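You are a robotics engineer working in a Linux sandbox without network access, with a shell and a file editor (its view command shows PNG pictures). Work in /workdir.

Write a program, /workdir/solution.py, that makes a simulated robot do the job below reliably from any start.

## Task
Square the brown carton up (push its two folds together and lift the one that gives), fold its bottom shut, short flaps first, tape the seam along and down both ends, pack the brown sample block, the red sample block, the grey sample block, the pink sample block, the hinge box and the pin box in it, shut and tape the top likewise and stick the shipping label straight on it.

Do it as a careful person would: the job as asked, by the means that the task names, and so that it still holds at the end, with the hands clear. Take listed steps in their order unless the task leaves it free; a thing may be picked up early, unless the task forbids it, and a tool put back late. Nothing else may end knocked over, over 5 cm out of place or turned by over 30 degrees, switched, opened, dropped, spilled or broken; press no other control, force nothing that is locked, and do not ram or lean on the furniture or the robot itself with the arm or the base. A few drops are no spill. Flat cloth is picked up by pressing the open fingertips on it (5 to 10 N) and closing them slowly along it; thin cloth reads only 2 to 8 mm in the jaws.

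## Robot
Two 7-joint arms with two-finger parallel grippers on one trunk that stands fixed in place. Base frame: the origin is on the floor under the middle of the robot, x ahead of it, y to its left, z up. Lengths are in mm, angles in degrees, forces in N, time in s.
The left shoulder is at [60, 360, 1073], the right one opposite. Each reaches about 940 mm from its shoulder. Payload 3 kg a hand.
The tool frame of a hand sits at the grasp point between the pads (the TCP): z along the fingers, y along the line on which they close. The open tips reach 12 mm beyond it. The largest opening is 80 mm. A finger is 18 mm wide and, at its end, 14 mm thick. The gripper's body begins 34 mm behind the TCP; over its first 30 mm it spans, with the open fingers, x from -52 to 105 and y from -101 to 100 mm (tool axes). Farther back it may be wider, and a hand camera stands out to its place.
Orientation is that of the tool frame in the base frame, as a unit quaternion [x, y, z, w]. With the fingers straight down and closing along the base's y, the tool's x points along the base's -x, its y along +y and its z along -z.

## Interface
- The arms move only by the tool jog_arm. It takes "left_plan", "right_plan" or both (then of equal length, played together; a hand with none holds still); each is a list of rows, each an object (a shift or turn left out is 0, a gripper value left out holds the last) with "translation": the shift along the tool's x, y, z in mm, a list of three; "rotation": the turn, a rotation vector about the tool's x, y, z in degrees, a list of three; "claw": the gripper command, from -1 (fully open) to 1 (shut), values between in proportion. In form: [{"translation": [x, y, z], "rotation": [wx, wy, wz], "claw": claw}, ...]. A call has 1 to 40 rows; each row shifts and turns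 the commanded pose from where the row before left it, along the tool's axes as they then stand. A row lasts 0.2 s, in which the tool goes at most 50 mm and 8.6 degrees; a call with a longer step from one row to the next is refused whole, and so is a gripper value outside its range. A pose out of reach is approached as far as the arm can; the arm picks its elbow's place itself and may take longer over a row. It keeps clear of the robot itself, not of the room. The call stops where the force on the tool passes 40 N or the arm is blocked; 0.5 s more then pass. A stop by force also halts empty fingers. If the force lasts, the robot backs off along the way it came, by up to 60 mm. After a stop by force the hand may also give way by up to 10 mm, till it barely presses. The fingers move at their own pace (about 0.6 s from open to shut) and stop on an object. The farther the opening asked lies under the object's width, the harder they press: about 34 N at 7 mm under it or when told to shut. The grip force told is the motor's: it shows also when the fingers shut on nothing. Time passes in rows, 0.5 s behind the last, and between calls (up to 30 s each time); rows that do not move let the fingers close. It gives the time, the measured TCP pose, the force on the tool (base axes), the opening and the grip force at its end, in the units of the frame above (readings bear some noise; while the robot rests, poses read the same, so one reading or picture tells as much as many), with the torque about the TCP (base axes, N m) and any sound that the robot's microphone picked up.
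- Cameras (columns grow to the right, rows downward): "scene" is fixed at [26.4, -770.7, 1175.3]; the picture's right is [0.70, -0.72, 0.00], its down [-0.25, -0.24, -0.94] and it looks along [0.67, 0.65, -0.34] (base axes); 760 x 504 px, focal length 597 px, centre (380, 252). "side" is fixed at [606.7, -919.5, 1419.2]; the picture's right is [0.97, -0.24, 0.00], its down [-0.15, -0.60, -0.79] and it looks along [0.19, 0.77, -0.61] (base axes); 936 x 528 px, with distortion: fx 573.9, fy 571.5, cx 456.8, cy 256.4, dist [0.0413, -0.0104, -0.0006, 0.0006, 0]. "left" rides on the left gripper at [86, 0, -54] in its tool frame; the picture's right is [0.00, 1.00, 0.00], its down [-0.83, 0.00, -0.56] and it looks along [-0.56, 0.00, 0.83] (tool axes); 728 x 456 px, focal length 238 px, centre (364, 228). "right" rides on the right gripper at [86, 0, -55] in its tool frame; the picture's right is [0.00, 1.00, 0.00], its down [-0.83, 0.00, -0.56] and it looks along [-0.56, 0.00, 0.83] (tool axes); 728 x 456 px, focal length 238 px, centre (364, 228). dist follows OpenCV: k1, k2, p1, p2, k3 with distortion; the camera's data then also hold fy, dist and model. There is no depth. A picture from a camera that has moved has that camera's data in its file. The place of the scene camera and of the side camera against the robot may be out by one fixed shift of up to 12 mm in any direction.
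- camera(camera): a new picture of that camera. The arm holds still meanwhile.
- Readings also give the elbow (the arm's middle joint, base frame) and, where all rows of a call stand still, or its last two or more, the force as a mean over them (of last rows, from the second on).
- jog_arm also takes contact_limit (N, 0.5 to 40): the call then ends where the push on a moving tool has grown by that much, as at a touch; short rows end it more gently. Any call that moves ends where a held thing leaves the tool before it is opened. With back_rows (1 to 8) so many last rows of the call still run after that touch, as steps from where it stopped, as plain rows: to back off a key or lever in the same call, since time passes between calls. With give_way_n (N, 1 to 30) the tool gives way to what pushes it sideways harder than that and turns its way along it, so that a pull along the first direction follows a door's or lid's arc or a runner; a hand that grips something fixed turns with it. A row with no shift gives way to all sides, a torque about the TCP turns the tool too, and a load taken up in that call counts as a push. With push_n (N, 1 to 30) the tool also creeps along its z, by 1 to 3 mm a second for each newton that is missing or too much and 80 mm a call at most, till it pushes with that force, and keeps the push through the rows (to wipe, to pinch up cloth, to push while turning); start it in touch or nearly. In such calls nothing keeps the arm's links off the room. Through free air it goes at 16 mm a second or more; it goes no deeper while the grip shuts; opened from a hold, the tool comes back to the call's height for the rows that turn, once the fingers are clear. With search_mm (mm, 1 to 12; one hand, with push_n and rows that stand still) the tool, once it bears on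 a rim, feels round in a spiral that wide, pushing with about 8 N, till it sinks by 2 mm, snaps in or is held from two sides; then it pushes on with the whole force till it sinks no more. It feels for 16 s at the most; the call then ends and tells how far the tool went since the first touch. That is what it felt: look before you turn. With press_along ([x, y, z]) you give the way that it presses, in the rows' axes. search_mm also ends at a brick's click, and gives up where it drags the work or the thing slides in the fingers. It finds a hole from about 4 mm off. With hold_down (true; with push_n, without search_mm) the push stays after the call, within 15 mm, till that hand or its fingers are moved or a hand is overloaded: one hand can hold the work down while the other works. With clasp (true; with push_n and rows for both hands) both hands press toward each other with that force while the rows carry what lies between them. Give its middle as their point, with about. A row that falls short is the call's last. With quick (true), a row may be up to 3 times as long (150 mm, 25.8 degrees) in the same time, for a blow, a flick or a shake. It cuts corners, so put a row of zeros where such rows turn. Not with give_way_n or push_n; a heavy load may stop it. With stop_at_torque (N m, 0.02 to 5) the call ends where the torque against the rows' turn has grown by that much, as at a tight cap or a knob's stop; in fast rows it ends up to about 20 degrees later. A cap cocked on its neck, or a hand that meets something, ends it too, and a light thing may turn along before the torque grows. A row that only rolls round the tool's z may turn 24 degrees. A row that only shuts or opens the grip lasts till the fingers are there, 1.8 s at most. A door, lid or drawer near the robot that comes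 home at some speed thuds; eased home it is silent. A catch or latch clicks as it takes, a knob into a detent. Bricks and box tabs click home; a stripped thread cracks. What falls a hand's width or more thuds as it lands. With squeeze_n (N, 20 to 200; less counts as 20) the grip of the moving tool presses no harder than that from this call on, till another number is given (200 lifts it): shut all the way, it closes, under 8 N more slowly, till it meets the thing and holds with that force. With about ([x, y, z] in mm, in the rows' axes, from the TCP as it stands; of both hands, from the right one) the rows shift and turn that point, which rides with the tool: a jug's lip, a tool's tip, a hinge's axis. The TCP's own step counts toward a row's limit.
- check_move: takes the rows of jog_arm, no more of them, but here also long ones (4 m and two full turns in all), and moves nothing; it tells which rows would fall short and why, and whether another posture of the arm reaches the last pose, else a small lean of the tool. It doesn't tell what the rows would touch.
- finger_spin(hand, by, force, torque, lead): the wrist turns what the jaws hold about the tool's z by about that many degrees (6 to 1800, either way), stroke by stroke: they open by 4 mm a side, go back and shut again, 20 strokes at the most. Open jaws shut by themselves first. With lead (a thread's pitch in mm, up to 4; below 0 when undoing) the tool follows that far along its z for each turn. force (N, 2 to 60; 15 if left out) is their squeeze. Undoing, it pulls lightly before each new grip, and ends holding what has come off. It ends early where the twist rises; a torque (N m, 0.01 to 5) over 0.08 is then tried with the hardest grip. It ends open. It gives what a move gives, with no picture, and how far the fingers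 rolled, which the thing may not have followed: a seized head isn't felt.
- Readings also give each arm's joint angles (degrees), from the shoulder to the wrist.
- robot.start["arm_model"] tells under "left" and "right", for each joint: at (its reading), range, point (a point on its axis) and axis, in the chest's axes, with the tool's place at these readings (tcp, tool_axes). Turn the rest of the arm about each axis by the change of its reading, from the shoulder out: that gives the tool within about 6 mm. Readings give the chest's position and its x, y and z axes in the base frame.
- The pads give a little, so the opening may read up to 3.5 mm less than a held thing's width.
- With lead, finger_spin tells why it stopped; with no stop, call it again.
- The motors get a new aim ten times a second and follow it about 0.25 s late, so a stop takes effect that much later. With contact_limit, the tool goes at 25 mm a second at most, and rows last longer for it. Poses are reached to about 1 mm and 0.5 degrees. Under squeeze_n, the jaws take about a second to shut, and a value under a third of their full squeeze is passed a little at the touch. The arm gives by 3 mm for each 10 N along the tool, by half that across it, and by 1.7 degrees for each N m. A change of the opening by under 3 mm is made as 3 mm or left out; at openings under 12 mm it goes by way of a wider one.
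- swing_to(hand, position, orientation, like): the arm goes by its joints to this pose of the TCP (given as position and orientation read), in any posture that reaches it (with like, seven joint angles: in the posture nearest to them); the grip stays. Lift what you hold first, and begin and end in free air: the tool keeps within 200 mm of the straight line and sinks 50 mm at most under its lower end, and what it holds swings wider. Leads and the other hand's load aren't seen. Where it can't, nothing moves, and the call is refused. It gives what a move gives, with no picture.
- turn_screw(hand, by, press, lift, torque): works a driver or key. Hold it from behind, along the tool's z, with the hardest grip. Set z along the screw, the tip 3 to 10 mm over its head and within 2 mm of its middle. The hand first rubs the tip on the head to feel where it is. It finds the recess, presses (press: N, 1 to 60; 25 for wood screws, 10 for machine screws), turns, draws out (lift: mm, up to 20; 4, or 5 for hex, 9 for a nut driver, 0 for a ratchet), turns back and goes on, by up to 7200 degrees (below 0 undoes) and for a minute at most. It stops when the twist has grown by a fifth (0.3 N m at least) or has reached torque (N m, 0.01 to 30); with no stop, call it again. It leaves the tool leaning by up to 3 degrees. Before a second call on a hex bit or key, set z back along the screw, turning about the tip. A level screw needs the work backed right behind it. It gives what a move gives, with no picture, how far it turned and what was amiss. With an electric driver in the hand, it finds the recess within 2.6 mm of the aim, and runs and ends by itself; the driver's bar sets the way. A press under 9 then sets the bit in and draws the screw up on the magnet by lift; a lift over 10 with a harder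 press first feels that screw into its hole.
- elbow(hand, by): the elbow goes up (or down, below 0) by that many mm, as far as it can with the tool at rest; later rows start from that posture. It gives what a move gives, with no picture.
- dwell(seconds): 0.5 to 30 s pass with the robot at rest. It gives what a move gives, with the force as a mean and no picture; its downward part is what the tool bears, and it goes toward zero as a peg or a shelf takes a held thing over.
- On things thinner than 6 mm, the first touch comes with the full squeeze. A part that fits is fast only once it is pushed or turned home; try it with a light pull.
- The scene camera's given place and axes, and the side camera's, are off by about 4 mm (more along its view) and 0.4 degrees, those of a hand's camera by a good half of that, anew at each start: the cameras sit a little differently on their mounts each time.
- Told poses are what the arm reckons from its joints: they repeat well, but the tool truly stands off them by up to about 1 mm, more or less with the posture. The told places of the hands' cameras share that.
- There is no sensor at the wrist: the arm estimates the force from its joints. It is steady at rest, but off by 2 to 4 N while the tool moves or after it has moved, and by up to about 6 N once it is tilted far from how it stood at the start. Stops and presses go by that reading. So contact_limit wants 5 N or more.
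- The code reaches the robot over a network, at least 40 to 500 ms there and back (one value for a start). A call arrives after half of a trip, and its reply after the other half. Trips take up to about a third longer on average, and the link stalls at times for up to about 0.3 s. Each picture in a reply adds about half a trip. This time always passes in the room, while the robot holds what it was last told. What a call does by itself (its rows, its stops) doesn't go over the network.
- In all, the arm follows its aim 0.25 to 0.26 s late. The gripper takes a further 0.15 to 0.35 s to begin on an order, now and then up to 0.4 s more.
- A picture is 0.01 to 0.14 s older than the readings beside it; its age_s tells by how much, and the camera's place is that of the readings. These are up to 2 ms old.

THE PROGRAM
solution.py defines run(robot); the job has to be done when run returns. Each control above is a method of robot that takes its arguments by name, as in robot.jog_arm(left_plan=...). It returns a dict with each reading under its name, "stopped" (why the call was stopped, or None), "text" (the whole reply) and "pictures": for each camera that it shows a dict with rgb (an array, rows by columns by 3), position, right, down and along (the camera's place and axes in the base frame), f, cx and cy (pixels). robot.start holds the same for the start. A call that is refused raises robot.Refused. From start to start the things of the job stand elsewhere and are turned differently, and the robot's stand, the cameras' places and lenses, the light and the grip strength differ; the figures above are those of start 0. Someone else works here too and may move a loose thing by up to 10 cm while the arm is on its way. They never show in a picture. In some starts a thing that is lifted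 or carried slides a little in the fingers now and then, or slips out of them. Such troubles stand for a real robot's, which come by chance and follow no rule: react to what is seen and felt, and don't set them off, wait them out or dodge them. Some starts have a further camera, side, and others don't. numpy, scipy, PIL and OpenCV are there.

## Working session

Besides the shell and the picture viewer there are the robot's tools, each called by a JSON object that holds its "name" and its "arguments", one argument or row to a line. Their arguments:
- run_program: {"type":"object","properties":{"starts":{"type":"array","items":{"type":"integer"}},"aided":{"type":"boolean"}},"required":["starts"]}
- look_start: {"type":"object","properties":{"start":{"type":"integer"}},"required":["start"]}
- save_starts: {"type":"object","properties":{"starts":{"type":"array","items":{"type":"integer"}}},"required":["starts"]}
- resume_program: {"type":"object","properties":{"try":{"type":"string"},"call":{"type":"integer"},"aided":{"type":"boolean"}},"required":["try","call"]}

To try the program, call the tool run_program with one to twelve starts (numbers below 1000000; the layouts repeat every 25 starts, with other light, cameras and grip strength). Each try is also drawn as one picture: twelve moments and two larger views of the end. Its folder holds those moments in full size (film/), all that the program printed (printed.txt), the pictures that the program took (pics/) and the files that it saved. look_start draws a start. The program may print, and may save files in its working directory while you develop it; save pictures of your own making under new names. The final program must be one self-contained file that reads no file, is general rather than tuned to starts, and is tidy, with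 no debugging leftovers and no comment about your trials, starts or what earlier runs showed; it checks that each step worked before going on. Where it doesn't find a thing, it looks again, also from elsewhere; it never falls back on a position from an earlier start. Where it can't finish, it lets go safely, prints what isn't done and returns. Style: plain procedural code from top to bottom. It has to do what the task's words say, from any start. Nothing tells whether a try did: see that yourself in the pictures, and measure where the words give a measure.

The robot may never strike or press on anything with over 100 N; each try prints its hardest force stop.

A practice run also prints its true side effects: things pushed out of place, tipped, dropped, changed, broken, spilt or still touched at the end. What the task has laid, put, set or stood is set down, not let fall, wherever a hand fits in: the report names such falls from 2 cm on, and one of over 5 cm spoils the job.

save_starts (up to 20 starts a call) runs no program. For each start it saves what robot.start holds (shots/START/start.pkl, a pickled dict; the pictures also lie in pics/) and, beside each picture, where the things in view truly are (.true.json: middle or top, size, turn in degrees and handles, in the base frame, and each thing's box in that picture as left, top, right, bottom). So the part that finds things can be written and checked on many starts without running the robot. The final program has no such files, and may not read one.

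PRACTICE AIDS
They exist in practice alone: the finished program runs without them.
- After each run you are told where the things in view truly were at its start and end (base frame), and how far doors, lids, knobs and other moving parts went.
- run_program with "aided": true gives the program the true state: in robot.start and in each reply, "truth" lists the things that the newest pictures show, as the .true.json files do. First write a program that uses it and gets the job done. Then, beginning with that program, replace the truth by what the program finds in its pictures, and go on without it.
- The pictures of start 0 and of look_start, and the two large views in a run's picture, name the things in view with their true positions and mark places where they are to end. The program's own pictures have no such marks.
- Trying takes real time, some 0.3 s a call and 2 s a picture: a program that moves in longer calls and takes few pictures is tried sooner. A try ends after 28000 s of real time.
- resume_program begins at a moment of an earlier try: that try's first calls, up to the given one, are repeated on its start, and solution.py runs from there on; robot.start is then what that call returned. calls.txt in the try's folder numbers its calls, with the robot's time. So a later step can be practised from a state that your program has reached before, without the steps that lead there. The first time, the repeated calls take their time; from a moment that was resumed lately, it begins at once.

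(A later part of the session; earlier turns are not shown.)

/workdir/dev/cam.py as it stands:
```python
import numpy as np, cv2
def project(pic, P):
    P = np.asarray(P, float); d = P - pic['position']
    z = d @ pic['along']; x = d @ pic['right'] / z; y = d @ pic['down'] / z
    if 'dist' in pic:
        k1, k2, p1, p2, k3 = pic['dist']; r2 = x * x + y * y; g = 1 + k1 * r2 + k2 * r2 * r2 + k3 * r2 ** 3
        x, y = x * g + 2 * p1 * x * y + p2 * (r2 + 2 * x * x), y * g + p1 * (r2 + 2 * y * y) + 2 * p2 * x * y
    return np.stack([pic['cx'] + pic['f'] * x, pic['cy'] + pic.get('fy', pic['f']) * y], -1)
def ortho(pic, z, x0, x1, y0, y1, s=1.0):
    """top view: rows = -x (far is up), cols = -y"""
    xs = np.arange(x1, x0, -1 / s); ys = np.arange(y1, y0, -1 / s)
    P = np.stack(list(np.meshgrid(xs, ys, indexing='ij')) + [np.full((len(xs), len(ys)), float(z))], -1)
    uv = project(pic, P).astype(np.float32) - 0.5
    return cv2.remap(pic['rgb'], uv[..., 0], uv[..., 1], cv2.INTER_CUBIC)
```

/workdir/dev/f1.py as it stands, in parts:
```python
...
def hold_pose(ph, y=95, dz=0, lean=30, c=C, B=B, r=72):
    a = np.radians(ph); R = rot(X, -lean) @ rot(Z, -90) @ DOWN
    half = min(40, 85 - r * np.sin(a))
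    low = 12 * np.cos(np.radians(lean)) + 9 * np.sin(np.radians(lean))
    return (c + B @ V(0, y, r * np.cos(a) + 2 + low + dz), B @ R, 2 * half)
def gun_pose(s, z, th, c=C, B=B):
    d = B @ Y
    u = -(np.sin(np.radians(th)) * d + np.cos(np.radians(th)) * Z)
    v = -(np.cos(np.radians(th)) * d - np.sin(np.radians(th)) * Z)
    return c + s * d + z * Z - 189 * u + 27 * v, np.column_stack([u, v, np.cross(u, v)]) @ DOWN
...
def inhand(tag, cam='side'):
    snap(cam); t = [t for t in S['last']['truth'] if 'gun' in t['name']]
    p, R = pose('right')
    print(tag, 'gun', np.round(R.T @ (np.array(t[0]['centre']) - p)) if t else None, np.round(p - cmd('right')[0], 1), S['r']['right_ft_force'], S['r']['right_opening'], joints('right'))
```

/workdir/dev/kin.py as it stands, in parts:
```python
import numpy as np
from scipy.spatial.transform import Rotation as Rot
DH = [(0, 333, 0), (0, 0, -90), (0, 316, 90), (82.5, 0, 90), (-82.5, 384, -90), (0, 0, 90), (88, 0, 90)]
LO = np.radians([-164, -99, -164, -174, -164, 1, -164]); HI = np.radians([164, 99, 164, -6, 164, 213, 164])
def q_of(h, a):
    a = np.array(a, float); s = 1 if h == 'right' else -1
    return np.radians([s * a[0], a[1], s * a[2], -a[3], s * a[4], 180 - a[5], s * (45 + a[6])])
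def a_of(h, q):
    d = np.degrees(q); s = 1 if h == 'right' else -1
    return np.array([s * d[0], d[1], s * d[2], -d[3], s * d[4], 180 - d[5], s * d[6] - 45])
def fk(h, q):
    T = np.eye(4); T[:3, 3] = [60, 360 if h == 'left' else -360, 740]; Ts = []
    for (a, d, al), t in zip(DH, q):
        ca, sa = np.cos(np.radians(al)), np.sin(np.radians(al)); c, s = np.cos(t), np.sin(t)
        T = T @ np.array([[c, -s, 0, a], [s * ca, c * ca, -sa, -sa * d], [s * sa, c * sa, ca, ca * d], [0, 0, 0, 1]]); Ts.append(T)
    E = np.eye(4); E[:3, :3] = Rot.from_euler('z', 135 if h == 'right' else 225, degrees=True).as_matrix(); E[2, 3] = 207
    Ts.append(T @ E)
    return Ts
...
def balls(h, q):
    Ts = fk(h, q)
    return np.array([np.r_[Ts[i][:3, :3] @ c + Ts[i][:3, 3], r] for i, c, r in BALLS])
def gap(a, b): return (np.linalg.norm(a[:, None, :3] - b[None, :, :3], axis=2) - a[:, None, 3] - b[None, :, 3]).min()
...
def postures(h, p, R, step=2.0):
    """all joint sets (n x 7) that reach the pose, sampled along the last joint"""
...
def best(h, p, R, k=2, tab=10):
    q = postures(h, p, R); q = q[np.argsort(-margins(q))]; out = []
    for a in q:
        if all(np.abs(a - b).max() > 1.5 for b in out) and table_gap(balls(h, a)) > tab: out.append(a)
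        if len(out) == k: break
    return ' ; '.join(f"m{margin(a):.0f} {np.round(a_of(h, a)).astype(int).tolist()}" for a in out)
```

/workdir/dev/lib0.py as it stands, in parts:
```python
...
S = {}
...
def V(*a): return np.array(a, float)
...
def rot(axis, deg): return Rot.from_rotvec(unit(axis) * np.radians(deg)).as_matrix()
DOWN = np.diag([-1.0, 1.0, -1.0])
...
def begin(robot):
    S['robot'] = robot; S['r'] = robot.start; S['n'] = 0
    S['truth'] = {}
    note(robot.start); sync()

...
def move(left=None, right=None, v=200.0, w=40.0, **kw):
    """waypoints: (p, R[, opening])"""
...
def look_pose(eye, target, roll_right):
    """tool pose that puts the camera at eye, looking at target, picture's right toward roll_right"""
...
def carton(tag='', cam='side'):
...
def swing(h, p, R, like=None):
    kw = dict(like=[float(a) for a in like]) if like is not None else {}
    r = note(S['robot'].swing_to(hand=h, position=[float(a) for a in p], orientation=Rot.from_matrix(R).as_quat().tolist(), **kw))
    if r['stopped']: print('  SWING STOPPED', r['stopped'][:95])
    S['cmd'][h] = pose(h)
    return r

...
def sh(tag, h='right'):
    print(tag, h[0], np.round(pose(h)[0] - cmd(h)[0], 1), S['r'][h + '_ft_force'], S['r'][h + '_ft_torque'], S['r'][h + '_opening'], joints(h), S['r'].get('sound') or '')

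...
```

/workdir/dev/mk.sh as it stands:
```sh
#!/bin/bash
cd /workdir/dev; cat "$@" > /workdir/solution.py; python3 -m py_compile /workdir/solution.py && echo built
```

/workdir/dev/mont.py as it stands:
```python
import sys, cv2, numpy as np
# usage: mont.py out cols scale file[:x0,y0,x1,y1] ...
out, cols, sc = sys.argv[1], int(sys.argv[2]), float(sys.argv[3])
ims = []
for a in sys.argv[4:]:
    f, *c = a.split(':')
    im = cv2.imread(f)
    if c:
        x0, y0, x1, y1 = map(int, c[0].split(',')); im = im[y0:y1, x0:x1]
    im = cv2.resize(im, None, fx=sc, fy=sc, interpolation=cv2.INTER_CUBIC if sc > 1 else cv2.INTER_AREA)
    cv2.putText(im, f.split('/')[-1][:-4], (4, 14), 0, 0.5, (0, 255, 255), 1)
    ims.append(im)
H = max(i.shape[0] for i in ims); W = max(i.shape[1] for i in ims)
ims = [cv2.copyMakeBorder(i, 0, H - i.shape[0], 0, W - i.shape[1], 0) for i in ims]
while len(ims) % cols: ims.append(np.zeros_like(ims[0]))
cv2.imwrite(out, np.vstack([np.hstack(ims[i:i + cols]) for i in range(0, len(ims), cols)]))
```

```bash
cd /workdir/dev; cat >> f1.py <<'EOF'
def hold2_pose(z, c=C, B=B):
    R = rot(Z, -8) @ rot(X, -40) @ rot(Z, -90) @ DOWN
    return (c + B @ V(55, 30, 15 + z), R, 0)
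EOF
cat > e11.py <<'EOF'
def run(robot):
    begin(robot); S['persist'] = True
    move(left=hold_pose(90, dz=-9), v=30)
    move(right=(V(680, -600, 1100), None), v=150)
    swing('right', *gun_pose(-150, 40, -30), like=[-10, 45, -10, 75, 105, 72, 95]); inhand('swung')
    move(right=gun_pose(-143, -55, -38), v=60); inhand('near')
    move(right=[gun_pose(-131, -55, -38)] * 2, v=25); inhand('press')
    move(right=[gun_pose(-131, -3, -38), gun_pose(-129, 4, -32), gun_pose(-124, 7, -20), gun_pose(-118, 8, -5)], v=30, w=15); inhand('edge')
    move(right=gun_pose(-15, 7, 5), v=40); inhand('mid')
    move(left=hold_pose(90, dz=40), v=60)
    move(left=(V(640, 0, 1100), hold2_pose(0)[1], 0))
    move(right=[gun_pose(80, 8, 8), gun_pose(112, 10, 10), gun_pose(120, 11, 15), gun_pose(126, 9, 32), gun_pose(130, 3, 46)], v=40, w=15); inhand('edge'); carton('edge', 'left')
    move(left=[hold2_pose(60), hold2_pose(5)], v=100); move(left=hold2_pose(-7), v=30); sh('hold2', 'left'); carton('hold2', 'left')
    for z in (-10, -30, -55):
        move(right=gun_pose(130, z, 46), v=30); inhand(z)
    for th in (42, 38, 34, 30, 25):
        move(right=gun_pose(130 + max(0, 40 - th) * .4, -55, th), v=30, w=10); inhand(th)
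    for s, z in ((145, -55), (170, -55), (200, -30)):
        move(right=gun_pose(s, z, 25), v=30); inhand(s)
    move(right=gun_pose(200, 60, 10), v=60); inhand('up')
    move(left=hold2_pose(60)); move(left=look_pose(V(560, 20, 960), V(570, -190, 900), -X)); carton('end', 'left')
EOF
./mk.sh lib0.py f1.py e11.py; python3 -c "
from lib0 import *
from kin import *
exec(open('f1.py').read())
print(best('left',*hold2_pose(0)[:2]), hold2_pose(0)[1].round(2)); print(best('left',*look_pose(V(560, 20, 960), V(570, -190, 900), -X)))
for g in (gun_pose(130,3,46),gun_pose(130,-55,46),gun_pose(136,-55,25),gun_pose(200,60,10)):
  qs=postures('right',*g); q=qs[np.argmin(np.abs(qs-q_of('right',[0,-10,16,157,142,65,-16])).sum(1))]
  ql=postures('left',*hold2_pose(0)[:2]); ql=ql[np.argmin(np.abs(ql-q_of('left',[54,37,-8,96,8,17,-2])).sum(1))]
  print(a_of('right',q).round(),a_of('left',ql).round(),gap(balls('left',ql),balls('right',q)))
"
```

```text
built
m45 [36, 54, 2, 61, 44, 51, -85] ; m22 [-111, -77, 107, 60, 110, 82, -91] [[ 0.11  0.99 -0.09]
 [ 0.76 -0.14 -0.64]
 [-0.64 -0.   -0.77]]
m50 [3, 49, 21, 111, 109, 86, 15] ; m19 [-123, -54, 145, 115, 144, 116, 33]
[  1. -23.  26. 160. 152.  56. -19.] [ 41.  55.  -6.  61.  50.  54. -87.] 70.28648800282477
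[  3. -12.  22. 161. 154.  64. -29.] [ 41.  55.  -6.  61.  50.  54. -87.] 88.72128733515152
[ -2. -13.  19. 157. 144.  62.  -1.] [ 41.  55.  -6.  61.  50.  54. -87.] 59.38355640801312
[  5. -30.  16. 152. 138.  46.  31.] [ 41.  55.  -6.  61.  50.  54. -87.] 75.2805171385861
```

{"name": "resume_program", "arguments": {
  "try": "030_start2",
  "call": 113,
  "aided": true
}}

```text
start 2: the program crashed; ended at 171 s after 3 calls; force stops 0; side effects: sp carton back bottom is still touched; sp carton front bottom is still touched; sp gun is still touched; picture: runs/035_start2/film.png
truly, at the start (base frame, mm): brown carton middle [735.0, -205.0, 742.0], turned -90.0 degrees; sample block middle [592.0, 147.0, 751.0], turned 164.0 degrees; brown carton inside top [690.0, -205.0, 828.0], turned -90.0 degrees; sample block middle [670.0, -5.0, 751.0], turned -103.0 degrees; sample block middle [708.0, 196.0, 751.0], turned 53.0 degrees; sample block middle [654.0, 75.0, 751.0], turned 2.0 degrees; hinge box middle [773.0, 30.0, 756.0], turned -86.0 degrees; pin box middle [847.0, 160.0, 756.0], turned 83.0 degrees; shipping label middle [865.0, 25.0, 815.0], turned -90.0 degrees; brown carton back bottom flap middle [641.0, -375.0, 752.0], turned to 0.0 degrees (shut 90.0, open 0.0); brown carton right bottom flap middle [645.0, -410.0, 745.0], turned to -0.0 degrees (shut 90.0, open 0.0); brown carton back wall middle [735.0, -375.0, 752.0], turned to 178.0 degrees (shut 90.0, open 0.0); brown carton front bottom flap middle [641.0, -205.0, 742.0], turned to 0.0 degrees (shut 90.0, open 0.0); brown carton left bottom flap middle [645.0, -170.0, 749.0], turned to 0.0 degrees (shut 90.0, open 0.0); brown carton right wall middle [735.0, -410.0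, 745.0], turned to 2.0 degrees (shut 90.0, open 0.0); brown carton left wall middle [735.0, -170.0, 749.0], turned to 2.0 degrees (shut 90.0, open 0.0)
truly, at the end (base frame, mm): brown carton middle [597.0, -333.0, 877.0], turned -42.0 degrees; sample block middle [592.0, 147.0, 751.0], turned 164.0 degrees; brown carton inside top [655.0, -269.0, 922.0], turned -42.0 degrees; sample block middle [670.0, -5.0, 751.0], turned -103.0 degrees; sample block middle [708.0, 196.0, 751.0], turned 53.0 degrees; sample block middle [654.0, 75.0, 751.0], turned 2.0 degrees; hinge box middle [773.0, 30.0, 756.0], turned -86.0 degrees; pin box middle [847.0, 160.0, 756.0], turned 83.0 degrees; shipping label middle [865.0, 25.0, 815.0], turned -90.0 degrees; brown carton left bottom flap middle [598.0, -219.0, 922.0], turned to 91.4 degrees (shut 90.0, open 0.0); brown carton left wall middle [567.0, -189.0, 876.0], turned to 88.0 degrees (shut 90.0, open 0.0); red tape gun middle [720.0, -575.0, 1103.0], turned 10.0 degrees; brown carton front bottom flap middle [626.0, -301.0, 928.0], turned to 90.3 degrees (shut 90.0, open 0.0); brown carton back bottom flap middle [688.0, -240.0, 928.0], turned to 90.4 degrees (shut 90.0, open 0.0); brown carton back wall middle [718.0, -208.0, 878.0], turned to 92.0 degrees (shut 90.0, open 0.0); brown carton left top flap middle [568.0, -189.0, 786.0], turned to -0.2 degrees (shut 90.0, open 0.0)
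truly, parts that move: brown carton back bottom flap turns from 90 (shut) to 0 (open) degrees: 0 at the start, 0 to 90.4 on the way, 90.4 at the end; brown carton right bottom flap turns from 90 (shut) to 0 (open) degrees: -0 at the start, -0 to -0 on the way, -0 at the end; brown carton back wall turns from 90 (shut) to 0 (open) degrees: 178 at the start, 92 to 178 on the way, 92 at the end; brown carton front bottom flap turns from 90 (shut) to 0 (open) degrees: 0 at the start, 0 to 90.3 on the way, 90.3 at the end; brown carton left bottom flap turns from 90 (shut) to 0 (open) degrees: 0 at the start, 0 to 91.4 on the way, 91.4 at the end; brown carton right wall turns from 90 (shut) to 0 (open) degrees: 2 at the start, 2 to 2 on the way, 2 at the end; brown carton left wall turns from 90 (shut) to 0 (open) degrees: 2 at the start, 2 to 88 on the way, 88 at the end; brown carton left top flap turns from 90 (shut) to 0 (open) degrees: -0.2 at the start, -0.2 to -0.2 on the way, -0.2 at the end
Traceback (most recent call last):
  File "solution.py", line 195, in run
    swing('right', *gun_pose(-150, 40, -30), like=[-10, 45, -10, 75, 105, 72, 95]); inhand('swung')
    ~~~~~^^^^^^^^^^^^^^^^^^^^^^^^^^^^^^^^^^^^^^^^^^^^^^^^^^^^^^^^^^^^^^^^^^^^^^^^^
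  File "solution.py", line 141, in swing
    r = note(S['robot'].swing_to(hand=h, position=[float(a) for a in p], orientation=Rot.from_matrix(R).as_quat().tolist(), **kw))
             ~~~~~~~~~~~~~~~~~~~^^^^^^^^^^^^^^^^^^^^^^^^^^^^^^^^^^^^^^^^^^^^^^^^^^^^^^^^^^^^^^^^^^^^^^^^^^^^^^^^^^^^^^^^^^^^^^^^^
Refused: it found no way there; nothing moved
```

```bash
cd /workdir/dev; python3 - <<'EOF'
s=open('kin.py').read()
open('kin0.py','w').write(s.replace("import numpy as np\nfrom scipy.spatial.transform import Rotation as Rot\n","")+'''
def q_now(h): return q_of(h, S['r'][h + '_joint angles'])
def glide_path(h, p, R, like=None):
    q0 = q_now(h); qs = postures(h, p, R)
    q1 = qs[np.argmin(((qs - (q0 if like is None else q_of(h, like))) ** 2).sum(1))]
    n = int(np.abs(q1 - q0).max() / np.radians(12)) + 2
    return [(E[:3, 3], E[:3, :3]) for E in (fk(h, q0 + (q1 - q0) * k / n)[-1] for k in range(1, n))] + [(p, R)]
''')
s=open('e11.py').read()
s=s.replace("swing('right', *gun_pose(-150, 40, -30), like=[-10, 45, -10, 75, 105, 72, 95])","move(right=glide_path('right', *gun_pose(-150, 40, -30), like=[-10, 45, -10, 75, 105, 72, 95]), v=150, w=30)")
open('e11.py','w').write(s)
EOF
./mk.sh lib0.py kin0.py f1.py e11.py
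```

```text
built
```

{"name": "resume_program", "arguments": {
  "try": "030_start2",
  "call": 113,
  "aided": true
}}

```text
start 2: the program ran to its end; ended at 238 s after 47 calls; force stops 1, the hardest at 43 N; side effects: sp gun is still touched; picture: runs/036_start2/film.png
truly, at the start (base frame, mm): brown carton middle [735.0, -205.0, 742.0], turned -90.0 degrees; sample block middle [592.0, 147.0, 751.0], turned 164.0 degrees; brown carton inside top [690.0, -205.0, 828.0], turned -90.0 degrees; sample block middle [670.0, -5.0, 751.0], turned -103.0 degrees; sample block middle [708.0, 196.0, 751.0], turned 53.0 degrees; sample block middle [654.0, 75.0, 751.0], turned 2.0 degrees; hinge box middle [773.0, 30.0, 756.0], turned -86.0 degrees; pin box middle [847.0, 160.0, 756.0], turned 83.0 degrees; shipping label middle [865.0, 25.0, 815.0], turned -90.0 degrees; brown carton back bottom flap middle [641.0, -375.0, 752.0], turned to 0.0 degrees (shut 90.0, open 0.0); brown carton right bottom flap middle [645.0, -410.0, 745.0], turned to -0.0 degrees (shut 90.0, open 0.0); brown carton back wall middle [735.0, -375.0, 752.0], turned to 178.0 degrees (shut 90.0, open 0.0); brown carton front bottom flap middle [641.0, -205.0, 742.0], turned to 0.0 degrees (shut 90.0, open 0.0); brown carton left bottom flap middle [645.0, -170.0, 749.0], turned to 0.0 degrees (shut 90.0, open 0.0); brown carton right wall middle [735.0, -410.0, 745.0], turned to 2.0 degrees (shut 90.0, open 0.0); brown carton left wall middle [735.0, -170.0, 749.0], turned to 2.0 degrees (shut 90.0, open 0.0)
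truly, at the end (base frame, mm): brown carton middle [606.0, -332.0, 876.0], turned -41.0 degrees; sample block middle [592.0, 147.0, 751.0], turned 164.0 degrees; brown carton inside top [662.0, -266.0, 921.0], turned -41.0 degrees; sample block middle [670.0, -5.0, 751.0], turned -103.0 degrees; sample block middle [708.0, 196.0, 751.0], turned 53.0 degrees; sample block middle [654.0, 75.0, 751.0], turned 2.0 degrees; hinge box middle [773.0, 30.0, 756.0], turned -86.0 degrees; pin box middle [847.0, 160.0, 756.0], turned 83.0 degrees; shipping label middle [865.0, 25.0, 815.0], turned -90.0 degrees; red tape gun middle [517.0, -152.0, 1138.0], turned -57.0 degrees; brown carton left bottom flap middle [604.0, -218.0, 922.0], turned to 91.3 degrees (shut 90.0, open 0.0); brown carton left wall middle [572.0, -189.0, 876.0], turned to 88.0 degrees (shut 90.0, open 0.0); brown carton back bottom flap middle [695.0, -237.0, 927.0], turned to 90.4 degrees (shut 90.0, open 0.0); brown carton back wall middle [723.0, -204.0, 876.0], turned to 92.0 degrees (shut 90.0, open 0.0); brown carton left top flap middle [572.0, -188.0, 787.0], turned to -0.2 degrees (shut 90.0, open 0.0); brown carton front bottom flap middle [634.0, -299.0, 927.0], turned to 90.3 degrees (shut 90.0, open 0.0)
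truly, parts that move: brown carton back bottom flap turns from 90 (shut) to 0 (open) degrees: 0 at the start, 0 to 90.4 on the way, 90.4 at the end; brown carton right bottom flap turns from 90 (shut) to 0 (open) degrees: -0 at the start, -0 to 95.4 on the way, 95.3 at the end; brown carton back wall turns from 90 (shut) to 0 (open) degrees: 178 at the start, 92 to 178 on the way, 92 at the end; brown carton front bottom flap turns from 90 (shut) to 0 (open) degrees: 0 at the start, 0 to 90.3 on the way, 90.3 at the end; brown carton left bottom flap turns from 90 (shut) to 0 (open) degrees: 0 at the start, 0 to 91.6 on the way, 91.3 at the end; brown carton right wall turns from 90 (shut) to 0 (open) degrees: 2 at the start, 2 to 88 on the way, 88 at the end; brown carton left wall turns from 90 (shut) to 0 (open) degrees: 2 at the start, 2 to 88 on the way, 88 at the end; brown carton left top flap turns from 90 (shut) to 0 (open) degrees: -0.2 at the start, -0.2 to -0.2 on the way, -0.2 at the end
, 152, 55, -20]
<edge> c=[599.0, -331.0, 876.0] yaw=-42.0 tilt=90 bbf=90 bw=92 fbf=90 lbf=92 ltf=-0 lw=88
hold2 l [ 0.4 -0.1  6.3] [-2.5, 0.7, 22.0] [-0.07, 0.09, -0.01] 0.0 [26, 56, 20, 62, 26, 47, -79] 
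<hold2> c=[599.0, -331.0, 876.0] yaw=-42.0 tilt=90 bbf=90 bw=92 fbf=90 lbf=92 lw=88 rbf=95
  TEXT heard: rip
-10 gun [-46.  16.  -5.] [-1.7  0.7  4.8] [-6.8, 2.6, 1.7] 21.9 [5, -21, 21, 160, 152, 58, -23]
-30 gun [-44.  17.  -6.] [-5.2  7.9 14.5] [-21.3, 15.2, 25.0] 22.8 [5, -19, 22, 161, 154, 61, -27]
  TEXT stops so far: 1, the hardest at 43 N
  STOPPED stopped in row 2 (right hand): the force on the tool passed its limit at 43 N (the readings are
-55 gun [-45.  16.  -6.] [0. 0. 0.] [-2.6, 0.6, -5.4] 22.2 [5, -18, 22, 161, 154, 61, -28]
  TEXT stops so far: 1, the hardest at 43 N
42 gun [-45.  15.  -6.] [-0.4 -0.4  0.9] [-2.4, 1.4, -5.4] 22.2 [4, -13, 20, 160, 151, 64, -24]
  TEXT stops so far: 1, the hardest at 43 N
38 gun [-45.  16.  -6.] [-0.1  0.3  0.8] [-2.3, 1.1, -6.3] 22.2 [3, -13, 19, 159, 149, 62, -18]
  TEXT stops so far: 1, the hardest at 43 N
34 gun [-45.  16.  -6.] [-0.  -0.1  0.9] [-2.6, 1.7, -5.7] 22.2 [3, -13, 17, 159, 148, 62, -13]
  TEXT stops so far: 1, the hardest at 43 N
30 gun [-45.  16.  -6.] [-1.2  0.5  0.4] [-8.0, 2.0, -6.2] 22.2 [3, -14, 16, 158, 146, 62, -8]
  TEXT heard: snap / stops so far: 1, the hardest at 43 N
25 gun [-46.  16.  -7.] [-0.6 -0.2  0.3] [-6.1, 1.6, -6.7] 22.2 [2, -13, 15, 156, 144, 61, -2]
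  TEXT stops so far: 1, the hardest at 43 N
145 gun [-45.  15.  -7.] [-0.1  0.4  0.6] [-2.4, 0.9, -4.8] 21.9 [3, -14, 15, 157, 145, 61, -2]
  TEXT stops so far: 1, the hardest at 43 N
170 gun [-46.  16.  -8.] [0.5 0.4 0.8] [-3.2, 0.4, -6.0] 21.9 [5, -16, 17, 159, 149, 60, -3]
  TEXT stops so far: 1, the hardest at 43 N
200 gun [-45.  16.  -7.] [-0.8 -0.1  0.5] [-3.3, 1.6, -5.0] 21.9 [8, -23, 19, 160, 153, 55, -1]
  TEXT the left forearm leant on something, up to 19 N / stops so far: 1, the hardest at 43 N
up gun [-46.  17.  -8.] [-1.3 -1.2  0.6] [-7.8, 0.8, -8.9] 21.9 [10, -30, 11, 152, 138, 44, 29]
  TEXT the left forearm leant on something, up to 12 N / stops so far: 1, the hardest at 43 N
  TEXT left hand out of reach, approached as far as the arm can: row 13 (row 13: joint 2, 5 at its end (1 is at the shoulder); short by 4.0 mm and 3.0 degrees) / the left forearm leant on something, up to 5 N / stops so far: 1, the hardest at 43 N
<end> c=[606.0, -332.0, 876.0] yaw=-41.0 tilt=90 bbf=90 bw=92 fbf=90 lbf=91 ltf=-0 lw=88
```

```bash
cd /workdir; head -12 runs/036_start2/printed.txt | cut -c1-150; f=(runs/036_start2/pics/*left.png); g=(runs/036_start2/pics/*side.png); echo ${#g[@]}; python3 dev/mont.py tmp/m.png 4 1.1 ${g[7]}:330,20,630,300 ${g[8]}:330,20,630,300 ${g[12]}:330,20,630,300 ${g[13]}:330,20,630,300 ${g[-2]}:330,20,630,300 ${g[-1]}:330,20,630,300 ${f[-1]}:220,60,520,340 ${f[-2]}:220,160,520,440
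```

```text
swung gun [-47.  19.  -3.] [-1.2 -0.1  1.7] [-2.7, 0.2, -4.7] 21.9 [-14, 37, -6, 82, 105, 71, 89]
near gun [-47.  18.  -4.] [-0.2  0.6  1.5] [-2.6, 0.6, -5.7] 21.9 [-16, 48, -3, 78, 107, 73, 90]
  TEXT heard: rip
press gun [-46.  19.  -3.] [ 0.4 -3.   3.3] [2.2, -3.9, -4.0] 22.2 [-16, 46, -3, 81, 107, 73, 86]
  TEXT heard: rip, rip
edge gun [-47.  17.  -3.] [-1.1 -0.2  2. ] [-0.4, 1.2, -3.1] 21.9 [-10, 20, -4, 107, 109, 68, 55]
  TEXT heard: rip, rip, rip
mid gun [-46.  16.  -4.] [-1.8  0.2  4.2] [-1.9, -0.8, 4.6] 21.9 [-5, 2, 0, 130, 117, 63, 37]
  TEXT heard: rip, rip, rip
edge gun [-46.  16.  -4.] [-1.4 -0.1  2.1] [-1.7, 1.4, -5.9] 21.9 [6, -23, 21, 160, 152, 55, -20]
<edge> c=[599.0, -331.0, 876.0] yaw=-42.0 tilt=90 bbf=90 bw=92 fbf=90 lbf=92 ltf=-0 lw=88
hold2 l [ 0.4 -0.1  6.3] [-2.5, 0.7, 22.0] [-0.07, 0.09, -0.01] 0.0 [26, 56, 20, 62, 26, 47, -79] 
18
```

View /workdir/tmp/m.png

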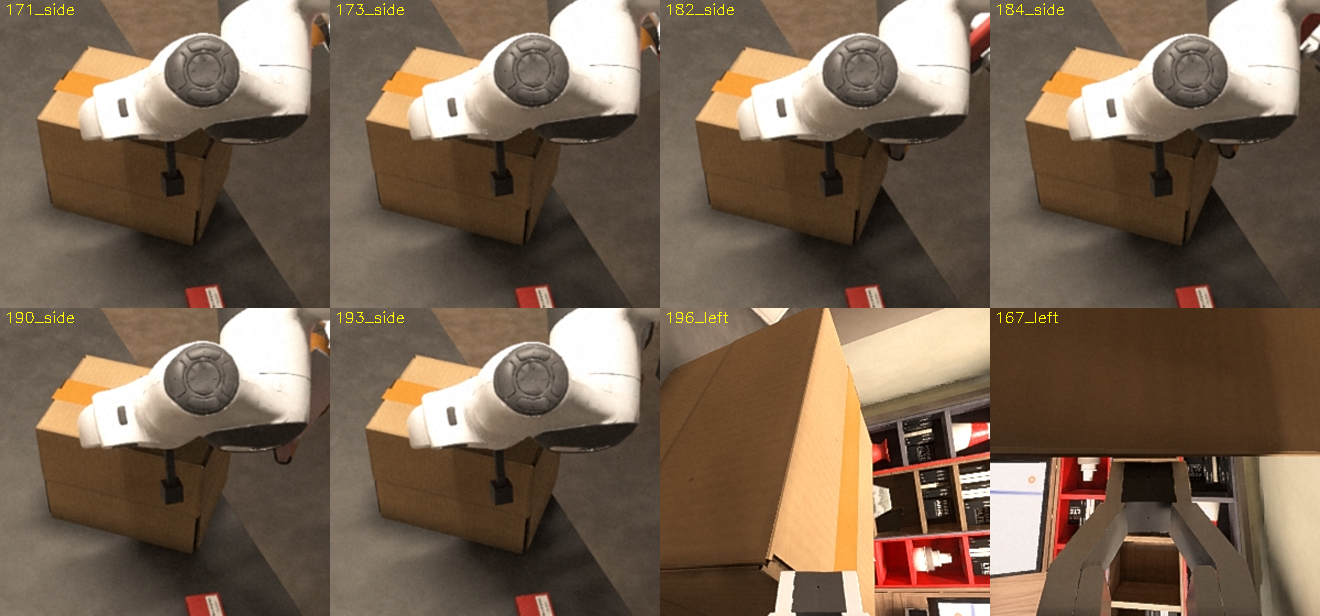

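```bash
cd /workdir
python3 - <<'EOF'
import json,glob,collections
sz=collections.defaultdict(set)
for s in range(25):
    names={}
    for f in glob.glob(f'shots/{s}/pics/*.true.json'):
        d=json.load(open(f))
        for t in (d['things'] if isinstance(d,dict) else d):
            sz[t['name']].add(tuple(t.get('size',())))
            names[(t['name'],tuple(t.get('centre',t.get('top',()))))]=1
    print(s,collections.Counter(n for n,_ in names if 'carton' not in n).most_common(3),end='; ')
print()
for n,v in sz.items(): print(n,sorted(v)[:4])
EOF
cat dev/lay.py | head -40
```

```text
0 [('sample block', 4), ('hinge box', 1), ('pin box', 1)]; 1 [('sample block', 4), ('hinge box', 1), ('pin box', 1)]; 2 [('sample block', 4), ('hinge box', 1), ('pin box', 1)]; 3 [('sample block', 4), ('hinge box', 1), ('pin box', 1)]; 4 [('sample block', 4), ('hinge box', 1), ('pin box', 1)]; 5 [('sample block', 4), ('hinge box', 1), ('pin box', 1)]; 6 [('sample block', 4), ('hinge box', 1), ('pin box', 1)]; 7 [('sample block', 4), ('hinge box', 1), ('pin box', 1)]; 8 [('sample block', 4), ('hinge box', 1), ('pin box', 1)]; 9 [('sample block', 4), ('hinge box', 1), ('pin box', 1)]; 10 [('sample block', 4), ('hinge box', 1), ('pin box', 1)]; 11 [('sample block', 4), ('hinge box', 1), ('pin box', 1)]; 12 [('sample block', 4), ('hinge box', 1), ('pin box', 1)]; 13 [('sample block', 4), ('hinge box', 1), ('pin box', 1)]; 14 [('sample block', 4), ('hinge box', 1), ('pin box', 1)]; 15 [('sample block', 4), ('hinge box', 1), ('pin box', 1)]; 16 [('sample block', 4), ('hinge box', 1), ('pin box', 1)]; 17 [('sample block', 4), ('hinge box', 1), ('pin box', 1)]; 18 [('sample block', 4), ('hinge box', 1), ('pin box', 1)]; 19 [('sample block', 4), ('hinge box', 1), ('pin box', 1)]; 20 [('sample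 block', 4), ('hinge box', 1), ('pin box', 1)]; 21 [('sample block', 4), ('hinge box', 1), ('pin box', 1)]; 22 [('sample block', 4), ('hinge box', 1), ('pin box', 1)]; 23 [('sample block', 4), ('hinge box', 1), ('pin box', 1)]; 24 [('sample block', 4), ('hinge box', 1), ('pin box', 1)]; 
brown carton [(240.0, 101.0, 4.0)]
sample block [(70.0, 48.0, 22.0)]
brown carton inside [(228.0, 158.0)]
hinge box [(72.0, 45.0, 32.0)]
pin box [(72.0, 45.0, 32.0)]
shipping label [(76.0, 114.0, 0.0)]
brown carton left bottom flap [()]
brown carton front bottom flap [()]
brown carton back bottom flap [()]
brown carton right bottom flap [()]
brown carton left wall [()]
brown carton back wall [()]
label feeder [(120.0, 118.0, 75.0)]
brown carton right wall [()]
brown carton left top flap [()]
brown carton front top flap [()]
brown carton back top flap [()]
import json,glob,pickle,sys,numpy as np,cv2
sys.path.insert(0,'/workdir/dev')
from cam import *
def things(s):
    o={}
    for f in glob.glob(f'/workdir/shots/{s}/pics/*.true.json'):
        t=json.load(open(f))
        for x in (t['things'] if isinstance(t,dict) else t):
            if 'centre' in x: o[(x['name'],tuple(x['centre']))]=x
    return list(o.values())
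if __name__=='__main__':
    tiles=[]; k=0.24
    for s in range(25):
        im=np.full((125,305,3),255,np.uint8)
        def px(p): return (int((400-p[1])*k),int((1000-p[0])*k))
        for y in (0,-360,360): cv2.line(im,px((1000,y)),px((480,y)),(200,200,200))
        cv2.line(im,px((535,400)),px((535,-900)),(200,200,200))
        for t in things(s):
            if 'size' not in t: continue
            c=np.array(t['centre'][:2]); a=np.radians(t['yaw']); u=np.array([np.cos(a),np.sin(a)]); v=np.array([-u[1],u[0]]); L,W=t['size'][:2]
            col=(0,0,0)
            if t['name']=='brown carton': c=c+85*u; L,W=410,272; col=(0,120,200)
            if 'gun' in t['name']: col=(0,0,255)
            if 'label' in t['name']: col=(255,0,0)
            cv2.polylines(im,[np.array([px(c+i*L/2*u+j*W/2*v) for i,j in((1,1),(1,-1),(-1,-1),(-1,1))])],True,col,1,cv2.LINE_AA)
        cv2.putText(im,str(s),(2,12),0,.45,(0,0,0)); cv2.rectangle(im,(0,0),(304,124),(0,0,0)); tiles.append(im)
    cv2.imwrite('/workdir/tmp/a.png',np.vstack([np.hstack(tiles[i:i+5]) for i in range(0,25,5)]))
```

```bash
cd /workdir && ls && ls dev
```

```text
__pycache__
dev
pics
runs
shots
solution.py
start0
tmp
cam.py
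e1.py
e10.py
e11.py
e12.py
e2.py
e3.py
e4.py
e5.py
e6.py
e7.py
e8.py
e9.py
f1.py
geo.py
gunk.py
kin.py
kin0.py
lay.py
lib0.py
mk.sh
mont.py
t1.py
t2.py
t3.py
t4.py
```

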